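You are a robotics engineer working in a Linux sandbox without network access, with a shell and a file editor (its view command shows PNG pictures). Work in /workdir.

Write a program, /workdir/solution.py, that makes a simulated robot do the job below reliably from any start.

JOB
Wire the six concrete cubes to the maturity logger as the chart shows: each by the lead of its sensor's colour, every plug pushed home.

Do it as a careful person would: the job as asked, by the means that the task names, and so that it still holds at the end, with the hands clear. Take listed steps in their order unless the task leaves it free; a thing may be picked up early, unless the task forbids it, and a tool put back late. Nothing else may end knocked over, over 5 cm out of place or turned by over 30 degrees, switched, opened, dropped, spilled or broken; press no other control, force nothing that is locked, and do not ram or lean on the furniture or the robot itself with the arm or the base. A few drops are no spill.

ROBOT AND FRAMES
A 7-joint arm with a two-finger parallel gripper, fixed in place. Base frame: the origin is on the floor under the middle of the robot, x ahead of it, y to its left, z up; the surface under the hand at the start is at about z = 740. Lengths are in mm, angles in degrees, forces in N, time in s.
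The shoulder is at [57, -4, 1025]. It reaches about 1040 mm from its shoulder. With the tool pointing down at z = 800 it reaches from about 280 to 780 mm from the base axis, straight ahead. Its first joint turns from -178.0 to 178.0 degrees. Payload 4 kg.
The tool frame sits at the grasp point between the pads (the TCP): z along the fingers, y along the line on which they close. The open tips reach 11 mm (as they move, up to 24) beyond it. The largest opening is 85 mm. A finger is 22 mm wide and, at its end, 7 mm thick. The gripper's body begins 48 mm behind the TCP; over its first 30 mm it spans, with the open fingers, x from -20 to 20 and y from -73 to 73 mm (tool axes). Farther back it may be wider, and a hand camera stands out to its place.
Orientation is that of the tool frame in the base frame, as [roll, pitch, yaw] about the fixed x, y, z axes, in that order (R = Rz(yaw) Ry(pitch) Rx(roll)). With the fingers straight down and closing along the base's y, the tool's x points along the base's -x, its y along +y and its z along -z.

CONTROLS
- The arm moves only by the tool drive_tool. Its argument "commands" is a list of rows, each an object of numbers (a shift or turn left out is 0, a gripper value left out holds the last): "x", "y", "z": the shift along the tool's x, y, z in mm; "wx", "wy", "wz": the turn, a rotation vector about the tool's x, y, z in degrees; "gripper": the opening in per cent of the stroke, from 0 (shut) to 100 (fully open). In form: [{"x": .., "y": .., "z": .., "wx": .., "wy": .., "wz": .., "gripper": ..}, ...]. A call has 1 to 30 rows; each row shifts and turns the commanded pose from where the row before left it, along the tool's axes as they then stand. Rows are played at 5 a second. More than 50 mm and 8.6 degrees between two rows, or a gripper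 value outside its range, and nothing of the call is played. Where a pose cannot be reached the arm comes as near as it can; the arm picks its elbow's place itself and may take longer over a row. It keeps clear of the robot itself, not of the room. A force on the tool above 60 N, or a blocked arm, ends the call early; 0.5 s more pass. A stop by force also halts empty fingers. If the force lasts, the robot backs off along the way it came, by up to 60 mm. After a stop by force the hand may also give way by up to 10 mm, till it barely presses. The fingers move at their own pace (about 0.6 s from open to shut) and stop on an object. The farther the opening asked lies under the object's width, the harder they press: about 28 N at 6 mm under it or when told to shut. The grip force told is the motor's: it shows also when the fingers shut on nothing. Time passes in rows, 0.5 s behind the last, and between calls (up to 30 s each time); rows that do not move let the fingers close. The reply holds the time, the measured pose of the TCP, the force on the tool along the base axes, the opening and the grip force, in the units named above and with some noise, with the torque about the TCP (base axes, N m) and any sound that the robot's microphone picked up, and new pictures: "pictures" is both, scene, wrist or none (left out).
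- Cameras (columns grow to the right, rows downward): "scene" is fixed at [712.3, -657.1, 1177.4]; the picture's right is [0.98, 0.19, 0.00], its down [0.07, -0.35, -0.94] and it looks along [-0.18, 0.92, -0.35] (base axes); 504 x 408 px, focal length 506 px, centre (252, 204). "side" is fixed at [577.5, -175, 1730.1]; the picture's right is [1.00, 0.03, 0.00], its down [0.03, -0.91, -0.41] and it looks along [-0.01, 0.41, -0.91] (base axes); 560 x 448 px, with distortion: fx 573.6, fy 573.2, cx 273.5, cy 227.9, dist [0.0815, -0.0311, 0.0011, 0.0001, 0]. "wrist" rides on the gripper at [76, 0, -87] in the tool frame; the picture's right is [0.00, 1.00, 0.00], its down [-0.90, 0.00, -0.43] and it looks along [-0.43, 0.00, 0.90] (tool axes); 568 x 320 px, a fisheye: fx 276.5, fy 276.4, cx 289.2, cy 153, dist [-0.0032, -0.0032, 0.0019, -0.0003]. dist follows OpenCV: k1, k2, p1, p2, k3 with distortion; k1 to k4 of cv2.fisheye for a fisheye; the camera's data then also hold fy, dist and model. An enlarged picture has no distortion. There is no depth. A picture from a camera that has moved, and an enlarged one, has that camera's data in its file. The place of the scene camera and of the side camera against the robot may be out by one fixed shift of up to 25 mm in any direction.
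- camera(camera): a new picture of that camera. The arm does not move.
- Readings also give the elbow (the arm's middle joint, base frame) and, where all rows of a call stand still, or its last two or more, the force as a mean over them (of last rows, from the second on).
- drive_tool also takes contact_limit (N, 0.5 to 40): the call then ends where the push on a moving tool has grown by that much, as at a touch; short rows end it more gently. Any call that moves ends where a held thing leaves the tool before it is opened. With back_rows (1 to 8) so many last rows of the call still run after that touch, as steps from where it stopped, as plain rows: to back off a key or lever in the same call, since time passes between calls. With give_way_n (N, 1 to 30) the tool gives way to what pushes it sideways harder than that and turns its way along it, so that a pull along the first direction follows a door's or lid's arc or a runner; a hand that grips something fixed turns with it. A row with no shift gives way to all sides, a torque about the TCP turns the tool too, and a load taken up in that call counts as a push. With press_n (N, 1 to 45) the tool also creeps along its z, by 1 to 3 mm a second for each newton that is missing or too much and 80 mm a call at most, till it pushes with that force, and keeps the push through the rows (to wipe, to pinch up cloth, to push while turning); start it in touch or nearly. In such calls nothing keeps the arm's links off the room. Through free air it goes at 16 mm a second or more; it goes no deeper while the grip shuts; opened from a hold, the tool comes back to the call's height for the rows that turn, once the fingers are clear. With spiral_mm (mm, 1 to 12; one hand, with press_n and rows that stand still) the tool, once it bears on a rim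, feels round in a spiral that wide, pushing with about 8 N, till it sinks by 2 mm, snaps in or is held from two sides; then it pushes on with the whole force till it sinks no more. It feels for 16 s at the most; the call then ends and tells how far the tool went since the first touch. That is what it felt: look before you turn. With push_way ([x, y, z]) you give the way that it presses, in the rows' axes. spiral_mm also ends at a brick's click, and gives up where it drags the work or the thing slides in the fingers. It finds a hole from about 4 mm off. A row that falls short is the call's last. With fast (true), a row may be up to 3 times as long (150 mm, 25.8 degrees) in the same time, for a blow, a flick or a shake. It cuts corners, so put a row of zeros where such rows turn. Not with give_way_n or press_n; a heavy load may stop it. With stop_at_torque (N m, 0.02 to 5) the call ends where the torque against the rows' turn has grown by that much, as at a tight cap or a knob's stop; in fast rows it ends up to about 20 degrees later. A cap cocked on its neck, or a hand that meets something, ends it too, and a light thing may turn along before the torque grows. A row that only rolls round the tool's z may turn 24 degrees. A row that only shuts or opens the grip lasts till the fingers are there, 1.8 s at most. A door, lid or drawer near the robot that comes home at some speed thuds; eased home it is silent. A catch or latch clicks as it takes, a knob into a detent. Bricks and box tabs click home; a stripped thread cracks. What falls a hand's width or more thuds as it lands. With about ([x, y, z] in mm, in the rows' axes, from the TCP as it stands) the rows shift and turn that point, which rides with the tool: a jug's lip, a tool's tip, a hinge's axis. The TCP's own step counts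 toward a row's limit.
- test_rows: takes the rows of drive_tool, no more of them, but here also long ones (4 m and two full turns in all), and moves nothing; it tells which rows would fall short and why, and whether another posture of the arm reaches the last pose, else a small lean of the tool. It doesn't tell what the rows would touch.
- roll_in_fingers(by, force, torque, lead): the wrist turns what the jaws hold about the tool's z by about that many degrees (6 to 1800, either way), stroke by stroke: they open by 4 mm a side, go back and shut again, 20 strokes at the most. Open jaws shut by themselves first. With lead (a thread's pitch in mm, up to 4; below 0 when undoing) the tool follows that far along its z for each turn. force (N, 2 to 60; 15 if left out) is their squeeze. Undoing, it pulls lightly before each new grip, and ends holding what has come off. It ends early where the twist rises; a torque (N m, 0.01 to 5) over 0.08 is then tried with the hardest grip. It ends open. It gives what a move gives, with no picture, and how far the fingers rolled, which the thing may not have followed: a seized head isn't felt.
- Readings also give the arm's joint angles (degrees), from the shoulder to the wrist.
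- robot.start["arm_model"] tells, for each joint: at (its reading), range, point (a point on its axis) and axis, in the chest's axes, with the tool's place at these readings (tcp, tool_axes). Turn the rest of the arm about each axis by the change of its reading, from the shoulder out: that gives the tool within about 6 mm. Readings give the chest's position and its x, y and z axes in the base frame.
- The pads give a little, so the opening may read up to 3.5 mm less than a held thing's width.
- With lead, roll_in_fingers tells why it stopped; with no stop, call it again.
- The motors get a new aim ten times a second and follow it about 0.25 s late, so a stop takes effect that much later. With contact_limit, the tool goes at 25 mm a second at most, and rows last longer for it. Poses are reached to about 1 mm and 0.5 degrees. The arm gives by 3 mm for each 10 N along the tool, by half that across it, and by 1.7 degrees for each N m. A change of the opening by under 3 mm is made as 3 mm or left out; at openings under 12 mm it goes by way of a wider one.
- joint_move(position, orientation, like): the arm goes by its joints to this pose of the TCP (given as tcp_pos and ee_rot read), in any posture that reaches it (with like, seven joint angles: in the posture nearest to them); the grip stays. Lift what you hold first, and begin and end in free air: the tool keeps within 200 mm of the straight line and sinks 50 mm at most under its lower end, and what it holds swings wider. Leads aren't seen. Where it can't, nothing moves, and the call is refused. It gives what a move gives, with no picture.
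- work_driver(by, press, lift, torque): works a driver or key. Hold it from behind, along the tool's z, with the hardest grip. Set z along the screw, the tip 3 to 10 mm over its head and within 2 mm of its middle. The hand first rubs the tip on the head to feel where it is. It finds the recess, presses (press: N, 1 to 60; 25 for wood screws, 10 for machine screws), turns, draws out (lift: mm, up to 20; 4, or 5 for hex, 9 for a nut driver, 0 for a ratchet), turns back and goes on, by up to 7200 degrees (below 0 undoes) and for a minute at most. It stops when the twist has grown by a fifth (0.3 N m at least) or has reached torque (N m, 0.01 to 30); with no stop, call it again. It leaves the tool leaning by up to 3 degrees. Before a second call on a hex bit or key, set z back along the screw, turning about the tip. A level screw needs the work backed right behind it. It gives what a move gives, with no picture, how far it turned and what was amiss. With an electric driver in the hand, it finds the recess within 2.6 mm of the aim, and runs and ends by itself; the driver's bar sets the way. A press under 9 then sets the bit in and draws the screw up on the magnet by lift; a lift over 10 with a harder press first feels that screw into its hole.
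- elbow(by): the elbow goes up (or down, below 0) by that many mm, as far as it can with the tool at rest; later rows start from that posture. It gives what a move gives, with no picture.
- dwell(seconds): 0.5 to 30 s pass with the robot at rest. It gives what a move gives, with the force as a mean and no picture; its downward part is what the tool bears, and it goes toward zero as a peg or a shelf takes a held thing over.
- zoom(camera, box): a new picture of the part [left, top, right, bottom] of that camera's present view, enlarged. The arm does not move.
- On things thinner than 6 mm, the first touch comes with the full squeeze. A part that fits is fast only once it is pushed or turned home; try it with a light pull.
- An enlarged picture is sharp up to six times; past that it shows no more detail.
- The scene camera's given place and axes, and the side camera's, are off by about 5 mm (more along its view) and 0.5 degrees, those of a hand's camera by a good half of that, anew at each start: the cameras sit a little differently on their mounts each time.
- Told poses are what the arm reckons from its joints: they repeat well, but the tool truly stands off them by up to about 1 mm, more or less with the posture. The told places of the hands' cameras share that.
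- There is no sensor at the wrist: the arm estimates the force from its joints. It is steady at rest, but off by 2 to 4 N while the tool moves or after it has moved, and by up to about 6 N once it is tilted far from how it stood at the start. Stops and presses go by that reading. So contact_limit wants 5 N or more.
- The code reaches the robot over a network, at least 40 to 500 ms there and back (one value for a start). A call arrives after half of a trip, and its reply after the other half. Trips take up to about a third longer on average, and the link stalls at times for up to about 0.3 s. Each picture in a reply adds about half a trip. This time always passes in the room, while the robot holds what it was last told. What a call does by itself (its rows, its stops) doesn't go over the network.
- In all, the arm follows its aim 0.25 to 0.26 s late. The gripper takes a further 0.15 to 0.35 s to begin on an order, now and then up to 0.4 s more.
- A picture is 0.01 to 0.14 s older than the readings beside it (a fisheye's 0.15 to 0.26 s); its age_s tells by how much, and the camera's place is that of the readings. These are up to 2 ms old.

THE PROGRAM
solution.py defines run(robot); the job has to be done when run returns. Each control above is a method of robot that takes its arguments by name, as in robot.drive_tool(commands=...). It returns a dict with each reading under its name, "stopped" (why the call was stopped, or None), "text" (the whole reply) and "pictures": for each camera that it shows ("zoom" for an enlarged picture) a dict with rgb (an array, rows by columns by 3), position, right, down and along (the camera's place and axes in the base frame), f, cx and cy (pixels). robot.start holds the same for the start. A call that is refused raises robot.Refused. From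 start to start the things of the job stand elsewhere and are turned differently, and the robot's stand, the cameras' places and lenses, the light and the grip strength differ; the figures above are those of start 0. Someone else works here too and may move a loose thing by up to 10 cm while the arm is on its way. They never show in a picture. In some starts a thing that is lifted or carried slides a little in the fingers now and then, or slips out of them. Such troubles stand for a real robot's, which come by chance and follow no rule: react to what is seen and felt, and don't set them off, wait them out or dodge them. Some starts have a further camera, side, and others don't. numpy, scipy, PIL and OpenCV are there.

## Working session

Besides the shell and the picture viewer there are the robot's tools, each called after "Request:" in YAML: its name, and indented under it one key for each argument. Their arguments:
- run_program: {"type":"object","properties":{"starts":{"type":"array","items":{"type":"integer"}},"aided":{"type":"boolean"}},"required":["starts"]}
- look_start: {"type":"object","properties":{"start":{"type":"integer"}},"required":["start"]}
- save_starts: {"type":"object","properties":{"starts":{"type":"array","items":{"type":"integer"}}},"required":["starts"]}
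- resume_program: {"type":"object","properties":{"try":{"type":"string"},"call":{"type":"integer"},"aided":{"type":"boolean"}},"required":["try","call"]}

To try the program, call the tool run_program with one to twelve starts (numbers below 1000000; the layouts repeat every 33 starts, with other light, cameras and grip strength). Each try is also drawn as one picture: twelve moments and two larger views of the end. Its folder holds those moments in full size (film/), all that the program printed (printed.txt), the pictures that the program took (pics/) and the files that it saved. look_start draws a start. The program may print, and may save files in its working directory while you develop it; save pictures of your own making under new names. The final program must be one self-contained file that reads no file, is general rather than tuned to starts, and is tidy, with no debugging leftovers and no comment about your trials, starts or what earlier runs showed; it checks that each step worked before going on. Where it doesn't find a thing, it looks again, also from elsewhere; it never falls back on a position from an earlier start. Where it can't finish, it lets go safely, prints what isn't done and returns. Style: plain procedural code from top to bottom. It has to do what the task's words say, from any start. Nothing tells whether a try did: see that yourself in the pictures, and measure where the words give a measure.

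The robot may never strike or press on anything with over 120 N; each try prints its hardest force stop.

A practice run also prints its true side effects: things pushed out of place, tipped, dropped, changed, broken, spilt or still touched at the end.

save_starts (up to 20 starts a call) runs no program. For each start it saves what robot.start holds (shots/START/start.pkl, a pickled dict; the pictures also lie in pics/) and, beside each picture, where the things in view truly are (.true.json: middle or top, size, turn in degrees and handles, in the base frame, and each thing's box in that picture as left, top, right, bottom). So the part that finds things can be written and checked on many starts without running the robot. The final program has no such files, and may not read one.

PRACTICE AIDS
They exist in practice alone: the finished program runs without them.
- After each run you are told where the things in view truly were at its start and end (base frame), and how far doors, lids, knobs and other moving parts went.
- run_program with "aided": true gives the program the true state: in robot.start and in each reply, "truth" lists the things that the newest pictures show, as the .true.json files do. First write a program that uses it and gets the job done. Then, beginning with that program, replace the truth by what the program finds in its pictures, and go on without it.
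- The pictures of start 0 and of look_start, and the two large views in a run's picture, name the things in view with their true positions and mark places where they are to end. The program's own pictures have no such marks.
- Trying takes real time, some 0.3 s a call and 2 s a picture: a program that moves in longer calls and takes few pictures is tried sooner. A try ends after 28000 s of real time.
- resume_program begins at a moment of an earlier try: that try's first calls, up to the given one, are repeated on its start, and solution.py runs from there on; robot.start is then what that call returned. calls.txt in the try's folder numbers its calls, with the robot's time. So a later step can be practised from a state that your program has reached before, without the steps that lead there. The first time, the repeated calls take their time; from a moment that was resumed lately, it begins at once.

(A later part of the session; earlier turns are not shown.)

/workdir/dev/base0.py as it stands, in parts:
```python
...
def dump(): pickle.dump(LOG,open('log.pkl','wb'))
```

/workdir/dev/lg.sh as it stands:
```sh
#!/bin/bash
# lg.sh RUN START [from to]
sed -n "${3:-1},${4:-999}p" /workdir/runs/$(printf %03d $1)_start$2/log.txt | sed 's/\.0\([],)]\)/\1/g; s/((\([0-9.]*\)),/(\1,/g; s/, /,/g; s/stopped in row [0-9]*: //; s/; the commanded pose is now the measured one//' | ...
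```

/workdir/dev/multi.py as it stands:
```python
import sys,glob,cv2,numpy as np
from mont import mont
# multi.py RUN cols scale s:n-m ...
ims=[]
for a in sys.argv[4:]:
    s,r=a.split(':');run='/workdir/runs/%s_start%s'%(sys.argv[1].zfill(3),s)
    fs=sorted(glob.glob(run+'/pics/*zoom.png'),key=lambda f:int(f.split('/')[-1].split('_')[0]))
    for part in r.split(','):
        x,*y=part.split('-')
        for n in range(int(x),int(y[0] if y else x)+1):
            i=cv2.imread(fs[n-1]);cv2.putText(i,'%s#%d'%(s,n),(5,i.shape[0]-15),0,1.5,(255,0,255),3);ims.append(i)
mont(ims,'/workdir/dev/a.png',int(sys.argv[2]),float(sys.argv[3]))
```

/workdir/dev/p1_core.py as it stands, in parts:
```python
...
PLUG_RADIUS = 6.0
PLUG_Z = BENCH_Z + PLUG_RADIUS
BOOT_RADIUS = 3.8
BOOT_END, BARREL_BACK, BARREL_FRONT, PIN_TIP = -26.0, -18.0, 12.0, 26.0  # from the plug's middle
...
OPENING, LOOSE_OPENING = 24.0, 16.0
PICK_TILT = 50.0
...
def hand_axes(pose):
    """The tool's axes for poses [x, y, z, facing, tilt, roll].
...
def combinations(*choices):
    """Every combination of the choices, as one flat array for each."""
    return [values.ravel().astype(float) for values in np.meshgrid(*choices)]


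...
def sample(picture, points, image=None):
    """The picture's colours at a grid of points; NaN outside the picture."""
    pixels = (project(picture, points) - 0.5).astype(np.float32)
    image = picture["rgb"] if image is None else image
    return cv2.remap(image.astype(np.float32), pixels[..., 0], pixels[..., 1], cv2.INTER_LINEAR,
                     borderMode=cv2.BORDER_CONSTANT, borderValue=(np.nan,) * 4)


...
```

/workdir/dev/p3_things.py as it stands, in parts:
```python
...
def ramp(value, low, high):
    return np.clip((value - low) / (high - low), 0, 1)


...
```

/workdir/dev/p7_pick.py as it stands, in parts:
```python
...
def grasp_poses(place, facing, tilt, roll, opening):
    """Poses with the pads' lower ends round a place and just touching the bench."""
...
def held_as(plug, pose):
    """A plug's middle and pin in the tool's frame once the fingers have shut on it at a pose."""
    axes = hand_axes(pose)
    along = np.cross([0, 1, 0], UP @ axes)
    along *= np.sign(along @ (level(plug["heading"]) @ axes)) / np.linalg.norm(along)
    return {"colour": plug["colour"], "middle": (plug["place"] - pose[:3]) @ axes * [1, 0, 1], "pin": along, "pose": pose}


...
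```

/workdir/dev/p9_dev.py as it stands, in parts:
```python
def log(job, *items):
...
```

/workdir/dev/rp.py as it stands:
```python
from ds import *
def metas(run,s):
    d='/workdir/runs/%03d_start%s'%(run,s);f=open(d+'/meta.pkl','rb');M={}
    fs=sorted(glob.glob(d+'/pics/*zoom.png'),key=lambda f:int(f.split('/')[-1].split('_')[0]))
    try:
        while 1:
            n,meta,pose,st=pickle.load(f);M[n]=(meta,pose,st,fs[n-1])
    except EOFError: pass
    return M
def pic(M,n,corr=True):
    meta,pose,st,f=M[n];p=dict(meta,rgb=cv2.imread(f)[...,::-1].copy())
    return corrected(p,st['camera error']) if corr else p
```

```bash
cd /workdir; python3 dev/sm.py 020 | cut -c1-260
```

```text
START 12 <order ['blue','white','purple','yellow','green','red'] ['r/p','y/g','p>
 L18 #13 bL: c fl T(2.0,0,0.76) HpP b....*
 L38 #20 bS: c fl T(0.8,0,0.82) HP b....*
 L58 #26 wL: c fl T(0.2,0,0.84) HP b...*
 L77 #32 wS: c T(0.2,0,0.96) HP b...*
 L92 #38 pL: c fl T(-1.6,-2,0.74) HP b...*
 L111 #44 pS: c T(-1.4,-2,0.76) HP b.....*
 L128 #50 yL: c fl T(-1.6,0,0.83) HP b....*
 L148 #56 yS: c f(t4.0)l T(-0.4,0,0.83) HppP b....*
 L170 #63 gL: c f(w0.0)(t7.9) c f(w0.0)(t5.3) c T(-0.8,-1,0.78) HP b...*
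 L195 #73 gS: c T(-0.6,-2,0.72) HP b...*
 L210 #79 rL: c fl T(1.4,-2,0.77) HP b..*
 L228 #85 rS: c T(-1.6,-2,0.75) H(m0.70)l <cube again 0.78 [-1,-1,0]> T(-0.6,-2,0.81) H(m0.69)P b....* <moved {'r': 3,'w': 1,'g': 2}> <moved {'w': 0}> <moved {'y': 1,'b': 1,'p': 2}>
START 14 <order ['blue','white','red','green','purple','yellow'] ['y/g','g/y']>
 L18 #13 bL: c fl T(0.6,-1,0.87) HP b...*
 L36 #19 bS: c fl T(w5.9) c T(-1.0,-1,0.91) HP b...*
 L60 #27 wL: c T(0.8,0,1.14) HP b...*
 L75 #33 wS: c T(-1.2,-1,1.11) HP b....*
 L91 #39 rL: c fl T(-2.0,-1,0.88) HP b....*
 L111 #45 rS: c fl T(1.6,-1,0.85) HP b....*
 L131 #51 gL: c T(-0.6,-2,0.78) HP b...*
 L146 #57 gS: c T(-1.2,-3,0.91) Hppppppp Hpppppppppppppppppl <cube again 0.94 [1,0,0]> fl T(-3.6,-1,0.88) HpP b.....*
 L204 #71 pL: c fl T(-0.6,-2,0.87) HppppppP B0.00 B0.00 c fl T(1.6,-2,0.91) HP b....*
 L247 #85 pS:
 L257 #94 yL: c T(-1.2,-3,0.99) HP b...*
 L272 #100 yS: c T(-0.8,-2,0.92) HP b....* <moved {'r': 2,'g': 2,'w': 2}> <moved {'b': 2,'w': 43}> <DOUBT yellow sensor> <moved {'y': 2,'b': 1,'p': 2}>
 L296 #110 pS: <moved {'r': 2,'g': 2,'w': 2}> <moved {'b': 2,'w': 44}> <moved {'y': 2,'b': 1,'p': 2}>
START 16 <order ['white','blue','purple','green','yellow','red'] ['r/p','p/r','w>
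 L18 #13 wL: c T(t3.3)l T(-1.6,-1,0.99) HpP b....*
 L38 #20 wS: c T(-1.0,-2,1.06) HP b....*
 L54 #26 bL: c fl T(-0.2,-1,0.88) HP b....*
 L74 #32 bS: c T(-1.8,-1,0.84) HP b...*
 L89 #38 pL: c fl T(-2.2,-3,0.85) HpP b....*
 L110 #45 pS: c fl T(1.0,-2,0.85) HpP b......*
 L133 #52 gL: c T(-1.0,-1,0.84) HP b....*
 L149 #58 gS: c T(-0.4,-2,0.93) HP b...*
 L164 #64 yL: c T(0.8,0,0.94) HpP b....*
 L181 #71 yS: c T(-0.6,-1,0.9) HP b....*
 L197 #77 rL: c T(-0.0,-2,0.77) HP b.....*
 L214 #83 rS: c fl T(w0.0) c T(-4.0,-3,0.91) H(m0.79)P b.....* <moved {'r': 48,'w': 2,'g': 2}> <moved {}> <moved {'y': 2,'p': 3,'b': 2}>
START 17 <order ['blue','purple','white','green','red','yellow'] ['y/g','g/y']>
 L18 #13 bL: c fl T(-1.8,-1,0.94) HP b....*
 L37 #19 bS: c f(t3.3)l T(1.8,-1,0.93) HP b....*
 L57 #25 pL: c fl T(-2.0,-1,0.8) HP b....*
 L77 #31 pS: c f(t2.9) <FORCE [-22,-21,3] [13,228,835]> <FORCE [-12,-10,4] [2,248,800]> <STOPPED the arm was blocked; the commanded pose is now the measured on>L! c f(w0.0)(t9.7) c f(w0.0)(t10.7) c f(w0.0)(t12.1) c f(w0.0)(t5.9) c f(w0.0)(t5.1) c f(w0.0)(t7.7)
 L138 #51 wL: c T(-1.0,1,1.14) HP b....*
 L154 #57 wS: c f(t3.7)l T(-0.6,0,0.96) HP b.....*
 L175 #63 gL: c fL! c fl T(-0.8,-4,0.95) HP b....*
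 L203 #71 gS: c f <MISS [3.5,9.8,21.2,-0.7,-2.4,-2] [3.4,12.8,30.6]>L! c f <FORCE [-6,-11,-4] [-93,326,1032]> <STOPPED the arm was blocked; the commanded pose is now the measured on>L! c fl T(-5.2,-1,0.64) <FORCE [8,-12,-3] [-390,130,928]> <STOPPED the arm was
 L266 #85 rL: c fl T(w0.0)(t41.5) c <MISS [0.6,0.6,12.9,0.1,-0.9,1.2] [1,2.9,22.3]> c f(w0.0)(t19.3) c fl T(w0.0)(t31.7) c T(-1.0,-1,0.77) HP b...*
 L308 #98 rS: c f(w0.0)(t21.4) c f(w0.0)(t18.7) c fl T(w0.0)(t29.2) c <FORCE [2,11,12] [-227,139,830]> <MISS [-0.1,6.6,20.7,0,-0.5,0.6] [2.7,21.6,38.6]> c fl T(w0.0)(t13.5) c fl T(w6.4) c T(-0.8,-1,0.84) HP b....*
 L366 #115 yL: c fl T(0.4,0,0.94) HP b.....*
 L387 #121 yS: c <MISS [0.1,0.1,10.2,-360.1,-0.3,-1.1] [-4.9,-2.7,21]> c <MISS [2,-0.5,4.8,-360,0,-0.1] [5.1,-3.1,7.5]> <MISS [4.5,-2.7,5.7,0.1,-0.2,0.2] [8.8,-2.9,10.2]> f(w0.0)(t54.3) c <MISS [4.3,-1.3,8.8,-360,-0.3,-0.6] [10.6,-6.3,17.2]> c <FORCE [10,-6,9]
 L460 #152 pS: c
 L471 #161 gS: c fl T(w0.0)(t34.5) c <MISS [3.3,1,13.1,0.1,-0.8,0.5] [4.2,1.2,21.1]> c f(w0.0)(t14.7) c f(w0.0)(t15.2) c fl T(w0.0)(t12.0) c T(-1.0,-3,0.95) HP <cube again 0.95 [0,-1,0]> c n0 c f(w0.0) c fl
 L546 #196 yS: c <DOWN stopped in row 5: the force on the tool passed its limit at 60 N > c <MISS [-2.5,3,9.4,-359.5,-0.7,-0.8] [-1.4,-0.4,20.9]> c n0 c n0 c <MISS [2.2,1.3,8.6,-360.4,-0.1,-0.3] [-0.6,-0.4,11.3]> f(w0.0)(t55.4) c n0 <moved {'r': 1,'w': 59,'g':
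START 20 <order ['white','purple','red','blue','green','yellow'] ['r/b','r/p','p>
 L18 #13 wL: c fl T(4.0,-1,1.06) HP b....*
 L37 #19 wS: c fl T(2.0,-2,1.04) HP b...*
 L56 #25 pL: c f(t2.7)l T(9.4,-1,0.48) Hppppppp Hpppppppppppppppppl T(w0.0) c fl T(7.4,10,0.88)l T(4.4,13,0.84) HpP b...*
 L123 #40 pS: c T(-0.0,-2,0.83) HpP b......*
 L142 #47 rL: c T(-0.6,-1,0.93) HP b....*
 L158 #53 rS: c T(1.2,-1,0.93) HP b...*
 L173 #59 bL: c fl T(1.6,0,0.88) HP b....*
 L193 #65 bS: c fl T(w2.9) c fl T(3.0,-3,1.01) HP b.....*
 L225 #74 gL: c f(w0.0)(t8.5) c f(t5.3)l T(3.2,-4,0.72) HP b....*
 L250 #82 gS: c fl T(-7.0,-4,0.94)l T(-0.4,-3,0.93) HP b.............0 b........*
 L294 #90 yL: c T(-0.8,-1,1.0) HP b....*
 L310 #96 yS: c T(-0.4,-2,0.93) HP b....* <moved {'r': 49,'w': 3,'g': 6}> <moved {}> <moved {'y': 1,'b': 1,'p': 2}>
START 21 <order ['blue','white','green','purple','yellow','red'] []>
 L18 #13 bL: c fl T(w0.0)(t11.3) c fl T(0.4,-2,0.81) HP b....*
 L46 #21 bS: c fl T(-8.8,3,0.93)l T(-9.8,-4,0.9)l T(-11.4,-5,0.91)l T(8.4,0,0.55) HP B12.50 B12.50 B12.50 B12.50 c fl T(-5.8,-4,0.92) HP b....*
 L102 #39 wL: c T(-1.0,-1,1.02) HP b....*
 L118 #45 wS: c T(-1.4,-1,1.08) HP b...*
 L133 #51 gL: c T(-1.0,-2,0.8) HP b...*
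 L148 #57 gS: c T(-1.0,-3,0.79) HP b....*
 L164 #63 pL: c fl T(9.2,-1,0.59) Hppppppp HppP B1.70 B0.00 c T(-0.8,-2,0.84) H(m0.52)P b....*
 L207 #79 pS: c n0 c
 L227 #95 yL: c T(-1.4,-1,0.87) HP b....*
 L243 #101 yS: c T(2.0,-1,0.85) HP b....*
 L261 #108 rL: c fl T(8.2,-1,0.59) HppP b.....*
 L284 #115 rS: c T(-1.2,-2,0.83) HP b...* <moved {'r': 2,'w': 1,'g': 7}> <moved {}> <moved {'y': 1,'b': 1,'p': 3}>
 L305 #124 pS: c <moved {'r': 2,'w': 1,'g': 7}> <moved {}> <moved {'y': 1,'b': 1,'p': 3}>
START 22 <order ['white','blue','green','purple','yellow','red'] ['w/g']>
 L18 #13 wL: c fl T(-1.0,0,0.9) HP b...*
 L38 #20 wS: c fl T(0.8,1,0.95) HP b...*
 L57 #26 bL: c fl T(-0.6,-2,0.79) HP b...*
 L76 #32 bS: c fl T(2.6,-2,0.77) HP b....*
 L96 #38 gL: c T(-1.8,-1,0.83) HP b...*
 L111 #44 gS: c fl T(-1.2,-1,0.82) HP b....*
 L131 #50 pL: c f(t3.8)l T(-2.2,-2,0.76) HP b...*
 L150 #56 pS: c fl T(7.8,2,0.44) HpppppP B0.00 B0.00
 L182 #73 yL: c T(-0.8,0,0.97) HP b...*
 L197 #79 yS: c T(-1.8,-1,0.87) HP b.....*
 L214 #85 rL: c fl T(-0.6,-1,0.81) HP b....*
 L234 #91 rS: c T(-0.8,-3,0.73) HP b...* <moved {'r': 1,'w': 2,'g': 2}> <moved {}> <moved {'y': 2,'b': 1,'p': 3}>
 L255 #100 pS: <moved {'r': 0,'w': 2,'g': 2}> <moved {}> <moved {'y': 2,'b': 1,'p': 3}>
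START 23 <order ['blue','white','purple','green','red','yellow'] ['r/b','r/p','g>
 L18 #13 bL: c f(w0.0) c f(w0.0) c c fl T(-1.8,-1,0.8) HP b...*
 L49 #24 bS: c c c c
 L63 #33 wL: c T(0.6,0,0.95) HP b.....*
 L80 #39 wS: c T(-1.0,-2,1.03) HP b...*
 L95 #45 pL: c f(t3.6)l T(-2.2,-2,0.76) HP b...*
 L114 #51 pS: c fl T(t3.0)l T(6.4,2,0.78) HppP b....*
 L140 #58 gL: c T(-0.8,-2,0.88) HP b....*
 L156 #64 gS: c T(-1.0,-2,0.84) HP b...*
 L171 #70 rL: c T(0.2,-1,0.84) HP b....*
 L187 #76 rS: c T(-1.2,-3,0.92) HP b....*
 L203 #82 yL: c T(-1.0,-1,0.84) HP b....*
 L219 #88 yS: c T(-0.8,0,0.81) HP b......* <moved {'r': 0,'w': 0,'g': 7}> <moved {'w': 1}> <moved {'y': 4,'b': 1,'p': 3}>
 L243 #97 bS: c n0 c f(t4.4)l n0 c fl T(w0.0) c T(-6.6,-18,0.69) HppP B0.00 B0.00 c n0 <moved {'r': 0,'w': 1,'g': 6}> <moved {'w': 0}> <moved {'y': 4,'b': 1,'p': 3}>
START 24 <order ['white','blue','green','purple','yellow','red'] ['w/y','w/g']>
 L18 #13 wL: c fl T(1.0,-1,1.02) HP b....*
 L37 #19 wS: c fl T(0.8,-4,1.05) HP b....*
 L57 #25 bL: c fl T(-0.0,-2,0.91) HP b....*
 L77 #31 bS: c fl T(-0.4,-1,0.95) HP b....*
 L97 #37 gL: c T(0.6,-2,0.85) HP b...*
 L112 #43 gS: c T(-0.8,-1,0.91) HP b....*
 L128 #49 pL: c fl T(11.8,0,0.48) HP B11.60 b...!.0 B0.00 B0.00 c T(-1.0,0,0.84) H(m0.03)P b..*
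 L168 #64 pS: c c
 L180 #73 yL: c T(-1.6,-1,1.0) HP b....*
 L196 #79 yS: c T(-0.8,-2,0.93) HP b....*
 L212 #85 rL: c fl T(1.0,-1,0.9) HP b....*
 L232 #91 rS: c T(-1.6,-2,0.98) HP b...* <moved {'r': 0,'g': 1,'w': 1}> <moved {}> <moved {'y': 2,'b': 0,'p': 2}>
 L253 #100 pS: c c <moved {'r': 1,'g': 1,'w': 1}> <moved {}> <moved {'y': 2,'b': 1,'p': 2}>
START 25 <order ['yellow','white','blue','purple','green','red'] ['y/w','g/w','w>
 L18 #13 yL: c T(-1.4,1,0.85) HP b....*
 L33 #19 yS: c fl T(10.2,0,0.55) HP B0.00 B0.00 c c
 L62 #35 wL: c fl T(0.6,0,0.99) HP b....*
 L82 #41 wS: c f(t3.3)l T(t2.8)l T(t3.2)l T(t3.0)l T(t2.9)l T(t3.1)l T(t3.1)l T(t3.2)l T(t3.1)l T(t2.9)l T(t2.8)l T(t3.0)l
 L135 #43 bL: c fl T(-4.6,-8,0.91) HP b....*
 L155 #49 bS: c f(w0.0)(t12.3) c f(w0.0)(t12.2) c f(w0.0)(t9.4) c f(w0.0)(t12.4) c f(w0.0)(t9.7) c f(w0.0)(t10.4) c f(t2.9)l T(3.2,-5,1.02) HP b....*
 L207 #68 pL: c f(w0.0)(t10.3) c f(w3.1)(t5.7) c T(-0.8,-3,0.93) HP b....*
 L233 #78 pS: c n0
 L252 #93 gL: c T(-1.6,0,0.71) HP b....*
 L268 #99 gS: c f(t5.7)l T(9.0,-4,0.7)l T(7.0,-4,0.88) HP b....*
 L293 #106 rL: c fl T(2.8,-8,0.92) HP b....*
 L313 #112 rS: c T(0.2,-3,0.9) HP b....* <DOUBT red sensor> <moved {'r': 1,'g': 8,'w': 2}> <moved {'w': 1}> <moved {'y': 2,'p': 2,'b': 1}>
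 L337 #122 yS: c f(t3.7)l T(-16.0,-20,0.99)l T(w0.0) c T(1.6,-18,0.82) Hppppppp HppP B0.00 B0.00 c fl T(6.0,-2,0.84) HppP b....*
 L398 #144 wS: c fl T(w0.0) c T(-3.4,-12,0.91) HP b....*
 L423 #152 pS: c n0 c n0 c n0 c n0 c n0 <DOUBT red sensor> <REFUSED [179.3,303,1046.5,39.4,40.8,-1.2] [59.2,-15.7,-32.6,132,37.2,4> <moved {'r': 1,'g': 7,'w': None}> <moved {'w': 5}> <moved {'y': 1,'p': 1,'b': 3}>
START 26 <order ['blue','white','green','red','purple','yellow'] ['r/p','y/g','g>
 L18 #13 bL: c fl T(3.2,-2,0.84) HppP b....*
 L39 #20 bS: c fl T(0.4,-2,0.91) HP b....*
 L59 #26 wL: c fl T(t2.5)l T(t3.9)l T(t4.0)l T(t4.3)l T(-15.0,-16,0.57) Hppppppp HpppppppP b....0 B1.60 B1.60 c T(-1.4,-1,1.08) H(m0.52)P b....*
 L129 #43 wS: c c n0 c n0 c n0
 L168 #72 gL: c T(-0.0,-2,0.64) H(m0.33)P b.......*
 L189 #79 gS: <FORCE [-15,-7,-23] [-19,134,1020]> <MISS [-12.6,-3.9,-5.4,-0.1,-2.2,-1.3] [-17.2,-9.6,-28.3]> c <FORCE [-13,-1,-8] [16,176,946]> T(-1.0,-2,0.85) HP b....*
 L208 #85 rL: c fl T(-2.6,0,0.89) HP b...*
 L227 #91 rS: c T(-0.8,-4,0.77) HpP b....*
 L244 #98 pL: c T(-0.8,-1,0.83) HP b...*
 L259 #104 pS: c f(t2.3)l T(w2.3) c T(-1.0,-1,0.84) HP b.....*
 L285 #112 yL: c T(-1.0,-5,0.93) HP b....*
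 L301 #118 yS: c fl T(w0.0) c fl T(w0.0) c T(-1.2,-2,1.0) HppppP b..........* <moved {'w': 1,'r': 1,'g': 7}> <moved {'b': 2}> <moved {'y': 0,'b': 1,'p': 3}>
 L351 #132 wS: c n0 c n0 <moved {'w': 1,'r': 2,'g': 7}> <moved {'b': 2}> <moved {'y': 0,'b': 1,'p': 3}>
START 27 <order ['blue','green','white','purple','yellow','red'] ['g/w']>
 L18 #13 bL: c fl T(-0.8,-2,0.93) HP b...*
 L36 #19 bS: c fl T(7.6,0,0.61) Hppppppp HP b....*
 L65 #27 gL: c fl T(2.0,-1,0.9) HP b...*
 L84 #33 gS: c T(-0.8,-2,0.88) HP b...*
 L99 #39 wL: c fl T(1.6,-6,1.0) HpP b....*
 L120 #46 wS: c T(-1.4,-2,1.05) HP b....*
 L136 #52 pL: c fl T(1.2,-2,0.87) HP b....*
 L156 #58 pS: c T(-1.4,-2,0.9) HP b....*
 L172 #64 yL: c fl T(5.8,-2,1.0) HP b.....*
 L193 #70 yS: c T(-0.6,-1,0.94) HpP b.....*
 L211 #77 rL: c fl T(-2.6,-2,0.88) HP b...*
 L230 #83 rS: c fl T(-0.4,-2,0.91) <FORCE [-6,-15,-4] [-183,137,929]> <STOPPED the arm was blocked; the commanded pose is now the measured on> <CARRY FAILED 11.70> <FORCE [-14,-35,-31] [-134,75,1020]> <MISS [1.3,1.2,7.2,0.2,0.7,0.2] [-0.9,3.4,10]>l <cube again
```

```bash
cd /workdir; cat dev/t27.py dev/ds.py dev/mont.py dev/ed.py; ls runs | tr '\n' ' '; dev/lg.sh 20 14 146 246; head -30 runs/020_start14/calls.txt
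```

```text
from rp import *
import glob,re
def fit(picture,pose,held,lo=-28,hi=14):
    slide, swing = combinations(np.arange(lo, hi+.1, 0.2), np.arange(-30, 30.1))
    pins = Rotation.from_euler("y", swing[:, None], degrees=True).apply(held["pin"])
    middles = held["middle"] - 9 * held["pin"] + (9 + slide[:, None]) * pins
    colours = cv2.GaussianBlur(np.log(picture["rgb"] + np.float32(20)), (0, 0), 1.2)
    edges = np.sqrt(np.linalg.norm(np.gradient(colours, axis=0), axis=2))
    around = np.radians(np.arange(-50, 51, 10))[:, None]
    arcs = np.sin(around) * [0, 1, 0] + np.cos(around) * np.cross([0, 1, 0], pins)[:, None]
    def edge_at(along, radius):
        rims = (middles + along * pins)[:, None] + radius * arcs
        return np.nan_to_num(sample(picture, rims @ hand_axes(pose).T + pose[:3], edges)).mean(1)
    score = (edge_at(BARREL_FRONT - 0.3, PLUG_RADIUS) - edge_at(BARREL_FRONT - 2.5, PLUG_RADIUS) / 2
             + edge_at(BARREL_BACK + 0.9, BOOT_RADIUS) - edge_at(BARREL_BACK + 4, PLUG_RADIUS) / 2)
    b = np.argmax(score - 0.002 * np.abs(slide) - 0.002 * np.abs(swing))
    return slide[b],swing[b],score[b],middles[b]+PIN_TIP*pins[b]
if __name__=='__main__':
  for d in sorted(glob.glob('runs/020_start*')):
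    s=d.split('start')[1];M=metas(20,s)
    L=[l.replace(', ',',').split() for l in open(d+'/log.txt')]
    for i,w in enumerate(L):
        if w[2]=='==': col,end=w[3:5]
        if w[2]=='hole': hf=' '.join(w[8:]).replace('np.float64','').replace('np.float32','');first=None
        if w[2]=='poke' and w[3:5]==['0','0']: first=w[6]
        if w[2]=='poke' and float(w[6])>5.8:
            n=int(w[1][1:])+1;_,pose,st,_=M[n]
            sl,sw,sc,tip=fit(pic(M,n),pose,st['held'])
            hole=socket_place(st,col,end);t=in_base(pose,[tip])[0]-hole
            nxt=[x for x in L[i:i+40] if x[2]=='push'][:2]
            ok=any(x[5]!='0' for x in nxt)
            if not ok or w[3:5]!=['0','0'] or t[2]>-5.5 or sc<0.65 or abs(sw)>5:
                print(s,n,col[0],end[0],hf,'first',first,'at',w[3:5],'d',w[6],'| %.1f %d %.2f tip along %.1f z %.1f'%(sl,sw,sc,t@level(pose[3]),t[2]),'' if ok else 'FAIL')
import glob,pickle,sys,os,json
for _f in sorted(glob.glob('/workdir/dev/p[0-9]_*.py')): exec(open(_f).read())
from mont import mont
np.set_printoptions(suppress=True,linewidth=200)
def load():
    if os.path.exists('dev/ds.pkl'): return pickle.load(open('dev/ds.pkl','rb'))
    out={}
    for f in sorted(glob.glob('runs/007_*/data.pkl')):
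        D=pickle.load(open(f,'rb'));centre,angle=D.pop('frame')
        e,m,a=fit_logger([ring_sighting(D[k],centre,angle) for k in ['log%d'%i for i in range(5)]+['over']],centre,angle)
        s=int(f.split('start')[1].split('/')[0]);print(s,e.round(2),m.round(1),round(a,2))
        out[s]=({k:corrected(p,e) for k,p in D.items()},{'origin':m*[1,1,0],'bench':np.c_[level(a),level(a+90),UP],'angle':a})
    pickle.dump(out,open('dev/ds.pkl','wb'));return out
def u8(a): return np.clip(np.nan_to_num(a),0,255).astype(np.uint8)[...,::-1].copy()
import sys,cv2,numpy as np
def mont(files,out,cols,scale=1):
    ims=[cv2.imread(f) if isinstance(f,str) else f for f in files]
    h=max(i.shape[0] for i in ims);w=max(i.shape[1] for i in ims)
    rows=(len(ims)+cols-1)//cols
    M=np.zeros((rows*h,cols*w,3),np.uint8)
    for k,i in enumerate(ims):
        M[k//cols*h:k//cols*h+i.shape[0],k%cols*w:k%cols*w+i.shape[1]]=i
    if scale!=1: M=cv2.resize(M,None,fx=scale,fy=scale,interpolation=cv2.INTER_CUBIC if scale>1 else cv2.INTER_AREA)
    cv2.imwrite(out,M)
if __name__=='__main__':
    mont(sys.argv[4:],sys.argv[1],int(sys.argv[2]),float(sys.argv[3]))
def sub(path, old, new):
    s=open(path).read()
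    assert s.count(old)==1,(path,old[:50],s.count(old))
    open(path,'w').write(s.replace(old,new))
def between(path, a, b, new):
    s=open(path).read();i=s.index(a);j=s.index(b,i) if b else len(s)
    open(path,'w').write(s[:i]+new+s[j:])
P1,P2,P3,P4,P5,P6,P7,P8=['/workdir/dev/'+n for n in('p1_core.py','p2_see.py','p3_things.py','p4_chart.py','p5_plugs.py','p6_survey.py','p7_pick.py','p8_plug.py')]
003_start0 004_start0 005_start0 006_start5 007_start0 007_start1 007_start11 007_start13 007_start15 007_start18 007_start19 007_start2 007_start4 007_start6 007_start7 008_start0 008_start13 008_start2 008_start6 009_start2 010_start2 011_start0 011_start13 011_start15 011_start2 011_start6 012_start2 013_start2 014_start13 015_start0 015_start10 015_start13 015_start3 015_start8 015_start9 016_start10 017_start10 018_start10 019_start12 019_start14 019_start16 019_start17 019_start20 019_start21 019_start22 019_start23 019_start24 019_start25 019_start26 019_start27 020_start12 020_start14 020_start16 020_start17 020_start20 020_start21 020_start22 020_start23 020_start24 020_start25 020_start26 020_start27 813 #57 == green sensor
813 #57   way 22.44 22.44 n 4 turn 150.90 flips 0 top 1019.77 q [-24,14,0,99,0,50,-0]
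826 #58 green [(0.98,[-114,212],-34)] (12,[0,50,0])
830 #58   way 15.86 37.89 n 2 turn -99.93 flips 0 top 1019.80 q [15,70,16,48,22,97,-133]
842 #59  near [(1,[-0.2,-0.9],0)]
851 #59  take True touch 0.63 width 11.60 miss 2.57 up 1.20
853 #60  grip ((-1.2),-3,(0.91))
853 #60   way 54.28 54.28 n 9 turn -80.33 flips 0 top 1090.00 q [67,21,0,121,-127,-53,-131]
872 #61  hole facing -115.00 0.93 [0.4,-0.5] fit (3.4,5,(0.97))
877 #61  poke 0 0 depth 0.88 11.60
882 #62  poke 2 0 depth 1.18 11.60
885 #62  poke -2 0 depth 1.48 11.60
889 #62  poke 1 2 depth 1.68 11.60
892 #62  poke -1 -2 depth 2.28 11.60
896 #62  poke 1 -2 depth 3.08 11.60
899 #62  poke -1 2 depth 3.98 11.60
902 #63  hole facing -115.00 0.90 [-0.1,0.2] fit ((-1.4),15,(0.86))
907 #63  poke 0 0 depth 0.86 11.60
911 #64  poke 2 0 depth 0.96 11.60
915 #64  poke -2 0 depth 0.96 11.60
918 #64  poke 1 2 depth 0.96 11.60
921 #64  poke -1 -2 depth 1.06 11.60
924 #64  poke 1 -2 depth 1.16 11.60
928 #64  poke -1 2 depth 1.26 11.60
931 #64  poke 4 0 depth 1.26 11.60
935 #64  poke -4 0 depth 1.36 11.60
938 #64  poke 3 2 depth 1.56 11.60
941 #64  poke -3 -2 depth 1.56 11.60
945 #64  poke 3 -2 depth 1.66 11.60
948 #64  poke -3 2 depth 2.06 11.60
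952 #64  poke 6 0 depth 2.36 11.60
955 #64  poke -6 0 depth 2.56 11.60
959 #64  poke 0 4 depth 2.76 11.60
962 #64  poke 0 -4 depth 2.66 11.60
964 #64  spot [-120,170] turn 0.00 cost 3.41
964 #64   way 73.61 73.61 n 8 turn 80.24 flips 0 top 926.46 q [3,68,-16,61,-135,-98,27]
986 #64  laid True 8.14 11.60 swing False
990 #64   way 18.26 18.26 n 4 turn 125.19 flips 0 top 1049.07 q [50,-0,0,109,-164,-60,124]
1002 #65  cube again 0.94 [1,0,0]
1004 #65   way 15.21 17.08 n 4 turn -124.66 flips 0 top 1049.04 q [10,64,0,61,-147,-94,36]
1015 #66  near [(0.94,[14.7,-5.7],-3)]
1025 #66  take False touch 0.89 width 12.40 miss 3.25 up 1.20
1026 #66  spot [-120,170] turn 0.00 cost 1.30
1026 #66   way 1.06 1.06 n 1 turn 0.06 flips 0 top 835.00 q [3,51,0,76,-157,-75,39]
1032 #66  laid True 3.27 12.40 swing True
1039 #66  take True touch 2.13 width 11.60 miss 3.47 up 1.20
1041 #67  grip ((-3.6),-1,(0.88))
1041 #67   way 44.11 44.11 n 8 turn -77.25 flips 0 top 980.00 q [41,25,-35,121,-118,-66,-141]
1059 #68  hole facing -115.00 0.96 [0.6,0.1] fit ((-0.6),8,(0.99))
1064 #68  poke 0 0 depth 2.79 11.60
1069 #69  poke 2 0 depth 6.29 11.60
1074 #70  boot 5.70 [-0.1,0.1,-0.1]
1077 #70   bear (18,0,0) [8.1,0,0] [8.9,0.1,0.9] [-3.6,0.3,0.4] 5.70 0 
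1079 #70   bear (30,0,0) [9.5,-0.1,-0.4] [26.8,1.1,1.7] [-4.6,0.9,0] 5.70 0 
1081 #70   bear (36,0,0) [4.1,-0.5,-0.8] [23.9,3.9,1.8] [-11.8,3.5,-0.1] 5.70 1 
1082 #70   bear (26,0,0) [0.9,2,-0.8] [25.4,6.8,0.1] [-11.7,3.4,0.1] 5.70 1 
1084 #70   bear (3,0,0) [-10.1,1.9,-0] [3,9,-1] [-11.5,3.3,0.4] 5.70 1 
1084 #70  push 5.70 click 1
1089 #71 == purple logger
1089 #71   way 105.04 105.04 n 6 turn 180.53 flips 0 top 1050.00 q [-77,35,-84,99,-133,-66,138]
1112 #72 purple [(0.98,[109,204],-144),(0.98,[126,180],-138)] (62,[0,10,0])
1118 #72   way 22.68 22.68 n 2 turn -203.06 flips 0 top 1020.10 q [-48,62,-34,51,-154,-83,-25]
1130 #73  near [(0.99,[23.7,17.5],-8),(0.99,[-1,0],2)]
1140 #73  take False touch 1.24 width 11.60 miss 3.49 up 1.20
1141 #73  spot [20,150] turn -45.00 cost 17.75
1141 #73   way 7.05 12.01 n 2 turn -45.04 flips 0 top 835.00 q [-65,64,-71,82,-129,-75,-97]
1150 #73  laid True 0.88 11.60 swing True
1158 #73  take True touch 0.73 width 11.60 miss 2.29 up 1.20
1161 #74  grip ((-0.6),-2,(0.87))
1161 #74   way 43.37 43.37 n 5 turn 105.84 flips 0 top 980.00 q [-130,47,-101,128,-154,-36,34]
1174 #75  hole facing -75.00 0.83 [0.6,0] fit (0.6,3,(0.89))
1179 #75  poke 0 0 depth 1.05 11.60
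1183 #76  poke 2 0 depth 1.55 11.60
1187 #76  poke -2 0 depth 2.15 11.60
1190 #76  poke 1 2 depth 2.85 11.60
1194 #76  poke -1 -2 depth 4.15 11.60
1197 #76  poke 1 -2 depth 5.15 11.60
1201 #76  poke -1 2 depth 5.95 11.60
1207 #77  boot 0.00 [0.2,-0.5,0.1]
1207 #77  push 0.00 click 0
1212 #78  boot 0.00 [-0.5,0.3,0.5]
1212 #78  push 0.00 click 0
1216 #79   way 28.50 28.50 n 3 turn 140.82 flips 0 top 1019.77 q [-77,44,-96,99,-122,-76,130]
1228 #80 purple [(0.99,[79,218],-172)] (62,[0,10,0])
1234 #80   way 25.74 25.74 n 2 turn -237.35 flips 0 top 1020.10 q [-47,60,-35,56,-158,-76,-62]
1248 #81  near [(0.99,[0.1,0.2],0)]
1257 #81  take False touch 0.94 width 11.60 miss 2.33 up 1.20
1259 #81  spot [20,170] turn -15.00 cost 9.08
1259 #81   way 4.35 12.37 n 2 turn -14.96 flips 0 top 835.00 q [-63,64,-70,79,-130,-75,-103]
1266 #81  laid True 1.09 11.10 swing True
1275 #81  take True touch 0.73 width 11.60 miss 2.17 up 1.20
1278 #82  grip (1.6,-2,(0.91))
1278 #82   way 44.03 44.03 n 4 turn 111.86 flips 0 top 980.00 q [-130,47,-101,128,-154,-36,34]
1291 #83  hole facing -75.00 0.84 [0.6,0] fit (3.2,0,(0.95))
1296 #83  poke 0 0 depth 8.86 11.60
1302 #84  boot 6.80 [-0,0.4,-0.5]
1304 #84   bear (18,0,0) [8.1,0,0] [17.1,0.3,-0.5] [-0.9,-1.4,0.6] 6.80 0 
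1306 #84   bear (30,0,0) [5.8,-0.1,0.2] [22.3,1.3,-1.7] [-5.7,-0.6,0.4] 6.80 1 
1308 #84   bear (26,0,0) [1.7,-0.6,0.8] [24.2,1.4,-0.6] [-5.8,-0.5,0.3] 6.80 1 
1310 #84   bear (3,0,0) [-9.5,-0.6,0.3] [-0.1,-0.5,1.8] [-5.9,0.7,-0.3] 6.80 1 
1310 #84  push 6.80 click 1
1 6.7 s joint_move
2 9.5 s joint_move
3 10.6 s dwell
4 10.6 s zoom
5 11.9 s joint_move
6 12.9 s dwell
7 13.0 s zoom
8 15.1 s joint_move
9 18.7 s joint_move
10 19.6 s drive_tool
11 20.6 s dwell
12 20.7 s zoom
13 25.7 s joint_move
14 26.8 s dwell
15 26.8 s zoom
16 31.0 s joint_move
17 33.1 s joint_move
18 35.6 s joint_move
19 39.1 s joint_move
20 41.0 s joint_move
21 42.6 s drive_tool
22 43.6 s dwell
23 43.7 s zoom
24 47.9 s joint_move
25 51.4 s joint_move
26 52.5 s dwell
27 52.5 s zoom
28 57.7 s joint_move
29 58.6 s drive_tool
30 59.7 s dwell
```

```bash
cd /workdir/dev; python3 multi.py 20 4 0.75 14:60-63,74-77 21:67-68 24:53-54; python3 -c "
import cv2;print(cv2.imread('a.png').shape)"
```

```text
(1278, 1704, 3)
```

View /workdir/dev/a.png

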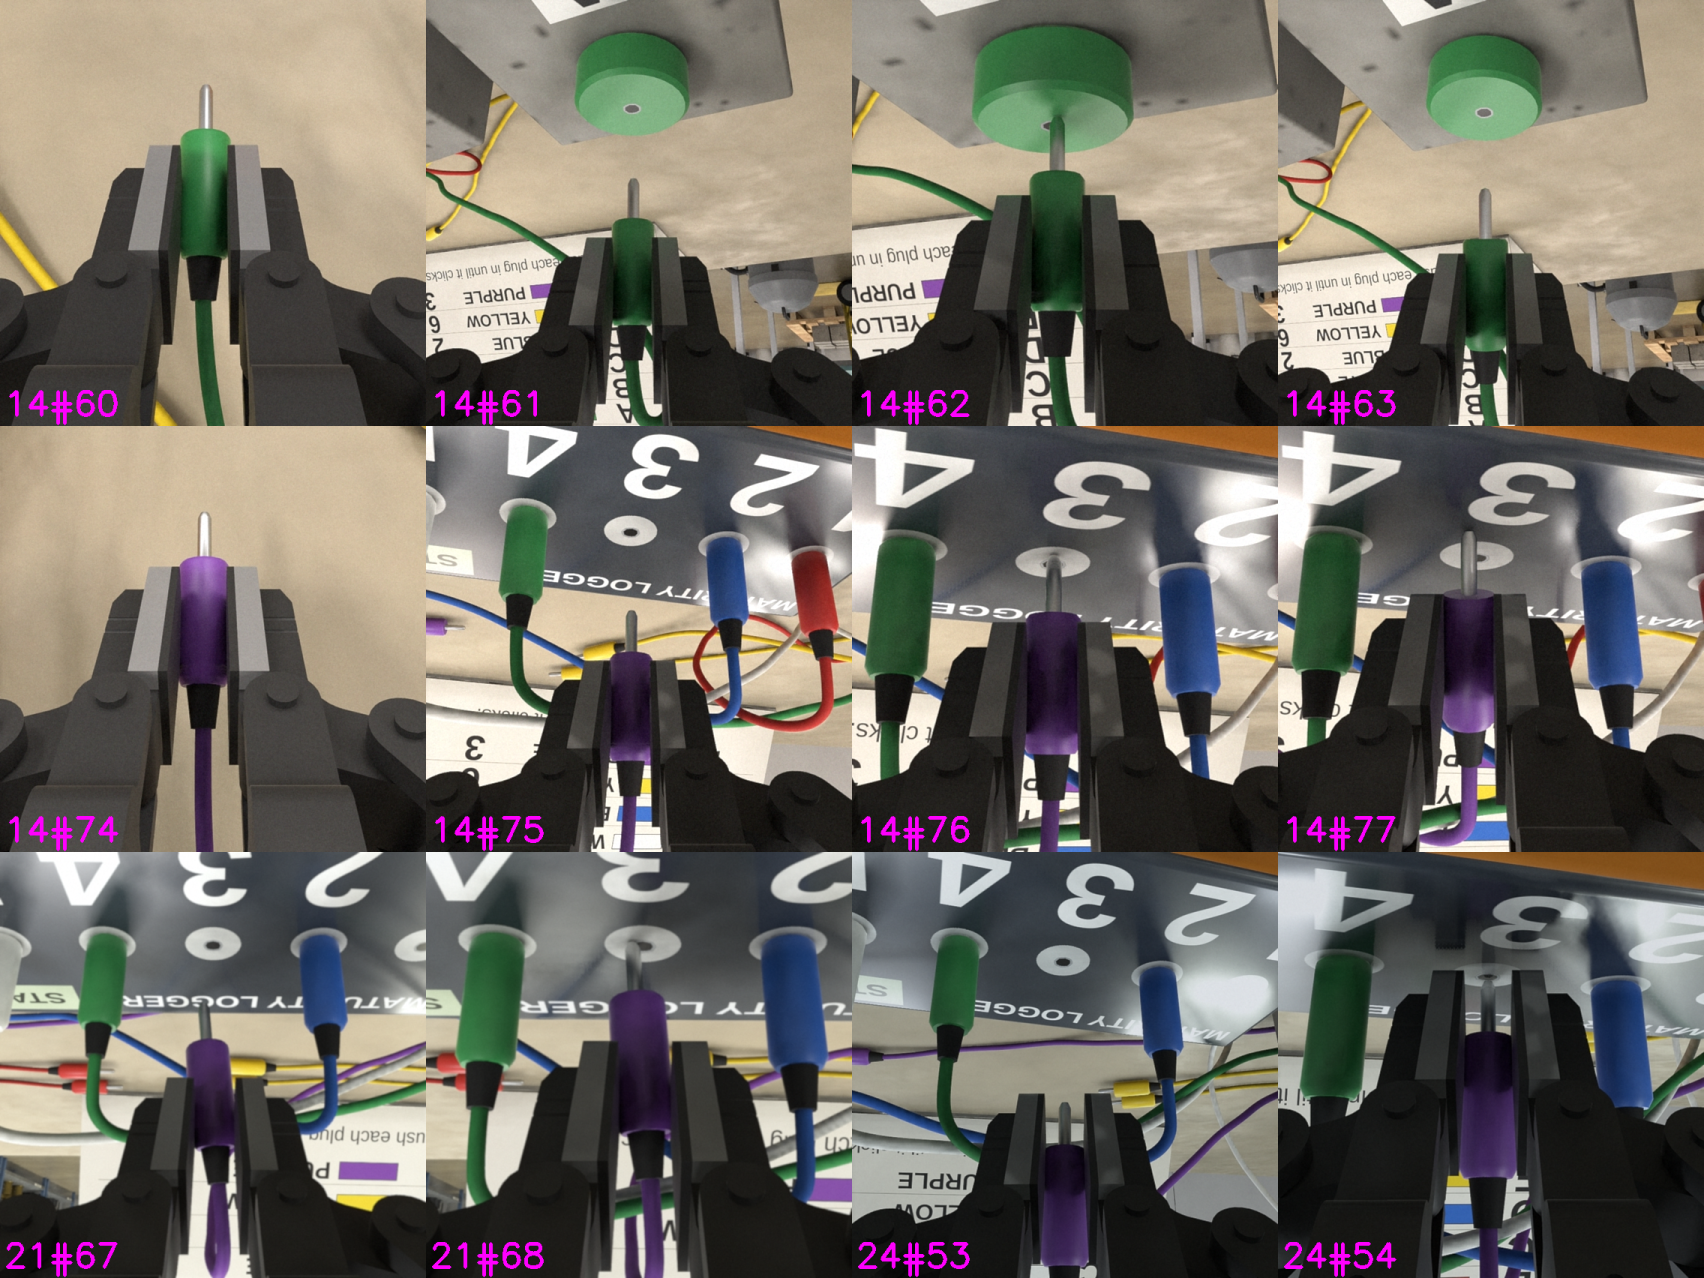

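```bash
cd /workdir; cat > dev/t28.py <<'E'
from rp import *
import glob,re
def plug_fit(picture,pose,held,lo=-24,hi=16,dbg=False):
    slide, swing = combinations(np.arange(lo, hi+.1, 0.2), np.arange(-30, 30.1))
    pins = Rotation.from_euler("y", swing[:, None], degrees=True).apply(held["pin"])
    middles = held["middle"] - 9 * held["pin"] + (9 + slide[:, None]) * pins
    colours = cv2.GaussianBlur(np.log(picture["rgb"] + np.float32(20)), (0, 0), 1.2)
    edges = np.sqrt(np.linalg.norm(np.gradient(colours, axis=0), axis=2))
    light = colours.max(2)
    around = np.radians(np.arange(-50, 51, 10))[:, None]
    arcs = np.sin(around) * [0, 1, 0] + np.cos(around) * np.cross([0, 1, 0], pins)[:, None]
    def at(image, along, radius):
        rims = (middles + along * pins)[:, None] + radius * arcs
        return np.nan_to_num(sample(picture, rims @ hand_axes(pose).T + pose[:3], image)).mean(1)
    score = (at(edges, BARREL_FRONT - 0.3, PLUG_RADIUS) - at(edges, BARREL_FRONT - 2.5, PLUG_RADIUS) / 2
             + at(edges, BARREL_BACK + 0.9, BOOT_RADIUS) - at(edges, BARREL_BACK + 4, PLUG_RADIUS) / 2)
    boot = np.maximum(at(light, BARREL_BACK - 2, 3), at(light, BOOT_END + 3, 2.5))
    barrel = np.min([at(light, along, PLUG_RADIUS) for along in (-15, -8, 0)],0)
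    dark = ramp(barrel - boot, -0.1, 0.3)
    total = score + 0.4*(dark-1)
    b = np.argmax(total - 0.002 * np.abs(slide) - 0.003 * np.abs(swing))
    far=np.abs(slide-slide[b])>4
    return dict(slide=slide[b],swing=swing[b],score=total[b],second=total[far].max(),dark=(barrel-boot)[b],middle=middles[b],pin=pins[b])
if __name__=='__main__':
  out=[]
  for d in sorted(glob.glob('runs/020_start*')):
    s=d.split('start')[1];M=metas(20,s)
    L=[l.replace(', ',',').split() for l in open(d+'/log.txt')]
    for i,w in enumerate(L):
        if w[2]=='==': col,end=w[3:5]
        if w[2] in('grip','hole'):
            n=int(w[1][1:]);_,pose,st,_=M[n]
            if w[2]=='grip':
                # nominal hold: from the plugging grasp
                g=grasp_poses(np.array([-9,0,PLUG_Z]),0,PICK_TILT,0,OPENING);g[2]+=2.0
                held=held_as({'colour':col,'place':np.array([0,0,PLUG_Z]),'heading':0.0},g)
            f=plug_fit(pic(M,n),pose,held)
            out.append((s,n,col,end,w[2],f))
  pickle.dump(out,open('dev/t28.pkl','wb'))
  for s,n,col,end,k,f in out:
      if f['score']<0.68 or f['score']-f['second']<0.25 or abs(f['slide'])>7 or abs(f['swing'])>7:
          print(s,n,col[0],end[0],k,'%.1f %d sc %.2f 2nd %.2f dark %.2f'%(f['slide'],f['swing'],f['score'],f['second'],f['dark']))
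  print(len(out),np.percentile([f['dark'] for *_,f in out],[0,2,10,50]))
E
time python3 dev/t28.py
```

```text
12 30 w l hole 1.8 8 sc 0.99 2nd 0.63 dark 0.51
14 49 r s hole 2.8 2 sc 0.88 2nd 0.68 dark 0.26
14 54 g l grip -0.6 -2 sc 0.65 2nd 0.36 dark 0.17
14 61 g s hole 3.0 5 sc 0.67 2nd 0.54 dark -0.02
14 63 g s hole 1.6 16 sc 0.50 2nd 0.42 dark -0.26
14 75 p l hole -0.4 5 sc 0.54 2nd 0.32 dark -0.06
14 83 p l hole 2.4 1 sc 0.69 2nd 0.50 dark 0.02
17 79 g s grip -6.6 0 sc 0.64 2nd 0.46 dark 0.61
17 82 g s grip -2.2 1 sc 0.49 2nd 0.23 dark 0.32
17 174 g s hole -17.6 0 sc 0.67 2nd 0.52 dark 4.57
20 28 p l grip 8.4 -2 sc 0.48 2nd 0.17 dark 0.47
20 29 p l hole -17.8 24 sc 0.67 2nd 0.52 dark 5.01
20 31 p l hole 8.4 18 sc 0.65 2nd 0.21 dark -0.22
20 35 p l grip 6.6 10 sc 0.88 2nd 0.18 dark 0.54
20 36 p l grip 3.0 13 sc 0.84 2nd 0.39 dark 0.49
20 37 p l hole 4.4 15 sc 0.74 2nd 0.40 dark -0.14
20 85 g s grip -7.8 -2 sc 0.96 2nd 0.52 dark 0.47
20 87 g s hole 0.6 -1 sc 0.64 2nd 0.24 dark -0.01
21 24 b s grip -10.2 2 sc 0.93 2nd 0.43 dark 0.82
21 25 b s grip -10.8 -4 sc 0.90 2nd 0.47 dark 0.93
21 26 b s grip -12.0 -5 sc 0.92 2nd 0.43 dark 0.84
21 27 b s grip -21.4 6 sc 0.85 2nd 0.56 dark 0.25
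21 28 b s hole -19.2 6 sc 0.98 2nd 0.91 dark 4.57
21 36 b s grip -7.6 -6 sc 0.93 2nd 0.46 dark 0.90
21 61 g s hole 2.0 0 sc 0.68 2nd 0.24 dark 0.02
21 66 p l grip 7.4 -1 sc 0.58 2nd 0.21 dark 0.56
21 67 p l hole -21.0 -1 sc 0.57 2nd 0.51 dark 5.11
21 69 p l hole 7.6 17 sc 0.51 2nd 0.18 dark -0.19
21 111 r l grip 7.4 -1 sc 0.58 2nd 0.21 dark 0.77
21 112 r l hole 8.6 -1 sc 0.83 2nd 0.74 dark 0.26
22 42 g l hole -0.4 2 sc 0.62 2nd 0.23 dark -0.06
22 48 g s hole -0.0 0 sc 0.65 2nd 0.33 dark -0.10
22 54 p l hole -0.4 1 sc 0.59 2nd 0.38 dark -0.09
22 59 p s grip 8.0 -11 sc 0.19 2nd 0.07 dark 0.30
22 60 p s hole -17.6 26 sc 0.55 2nd 0.54 dark 2.78
23 22 b l hole -1.0 8 sc 0.74 2nd 0.30 dark 0.16
23 43 w s hole 1.0 8 sc 0.76 2nd 0.47 dark 0.22
23 110 b s grip -6.2 -17 sc 0.70 2nd 0.22 dark 0.96
23 111 b s hole -4.0 -13 sc 0.75 2nd 0.25 dark 0.59
24 52 p l grip -19.4 -10 sc 1.05 2nd 0.48 dark 0.78
24 53 p l hole -17.8 -2 sc 1.11 2nd 1.02 dark 4.13
25 22 y s grip -19.8 -2 sc 1.14 2nd 0.56 dark 0.45
25 23 y s hole 10.8 2 sc 0.94 2nd 0.51 dark 0.41
25 97 g l hole -0.2 3 sc 0.57 2nd 0.29 dark -0.13
25 102 g s grip 8.0 -5 sc 0.71 2nd 0.32 dark 0.97
25 104 g s hole 7.6 -2 sc 1.04 2nd 0.40 dark 0.44
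25 109 r l grip 1.8 -8 sc 0.92 2nd 0.26 dark 0.96
25 125 y s grip -17.6 -22 sc 1.11 2nd 0.29 dark 1.21
25 128 y s grip 0.6 -18 sc 0.82 2nd 0.15 dark 1.21
25 129 y s hole 3.0 -13 sc 0.97 2nd 0.37 dark 1.09
25 131 y s hole 2.8 -13 sc 0.98 2nd 0.30 dark 1.07
25 141 y s hole 7.2 2 sc 1.04 2nd 0.49 dark 0.66
25 149 w s grip -5.0 -11 sc 0.90 2nd 0.28 dark 1.17
25 150 w s hole -2.0 -9 sc 1.02 2nd 0.32 dark 0.61
26 29 w l grip 14.2 -18 sc 0.91 2nd 0.19 dark 1.33
26 30 w l hole 16.0 23 sc 0.88 2nd 0.57 dark 1.18
26 32 w l hole 15.8 11 sc 0.85 2nd 0.48 dark 1.17
26 76 g l grip 1.6 -2 sc 0.53 2nd 0.19 dark 0.18
26 77 g l hole 2.8 0 sc 0.46 2nd 0.31 dark -0.62
27 22 b s grip 6.4 -1 sc 0.60 2nd 0.23 dark 0.52
27 23 b s hole 7.6 1 sc 0.95 2nd 0.59 dark 0.43
27 25 b s hole 6.0 11 sc 0.77 2nd 0.22 dark -0.00
27 31 g l hole 1.6 0 sc 0.77 2nd 0.56 dark 0.08
27 90 r s grip -0.4 -8 sc 0.90 2nd 0.34 dark 0.95
310 [-0.62182903 -0.10186156  0.07938092  0.52659893]
real	0m53.576s
user	0m43.392s
sys	0m10.678s
```

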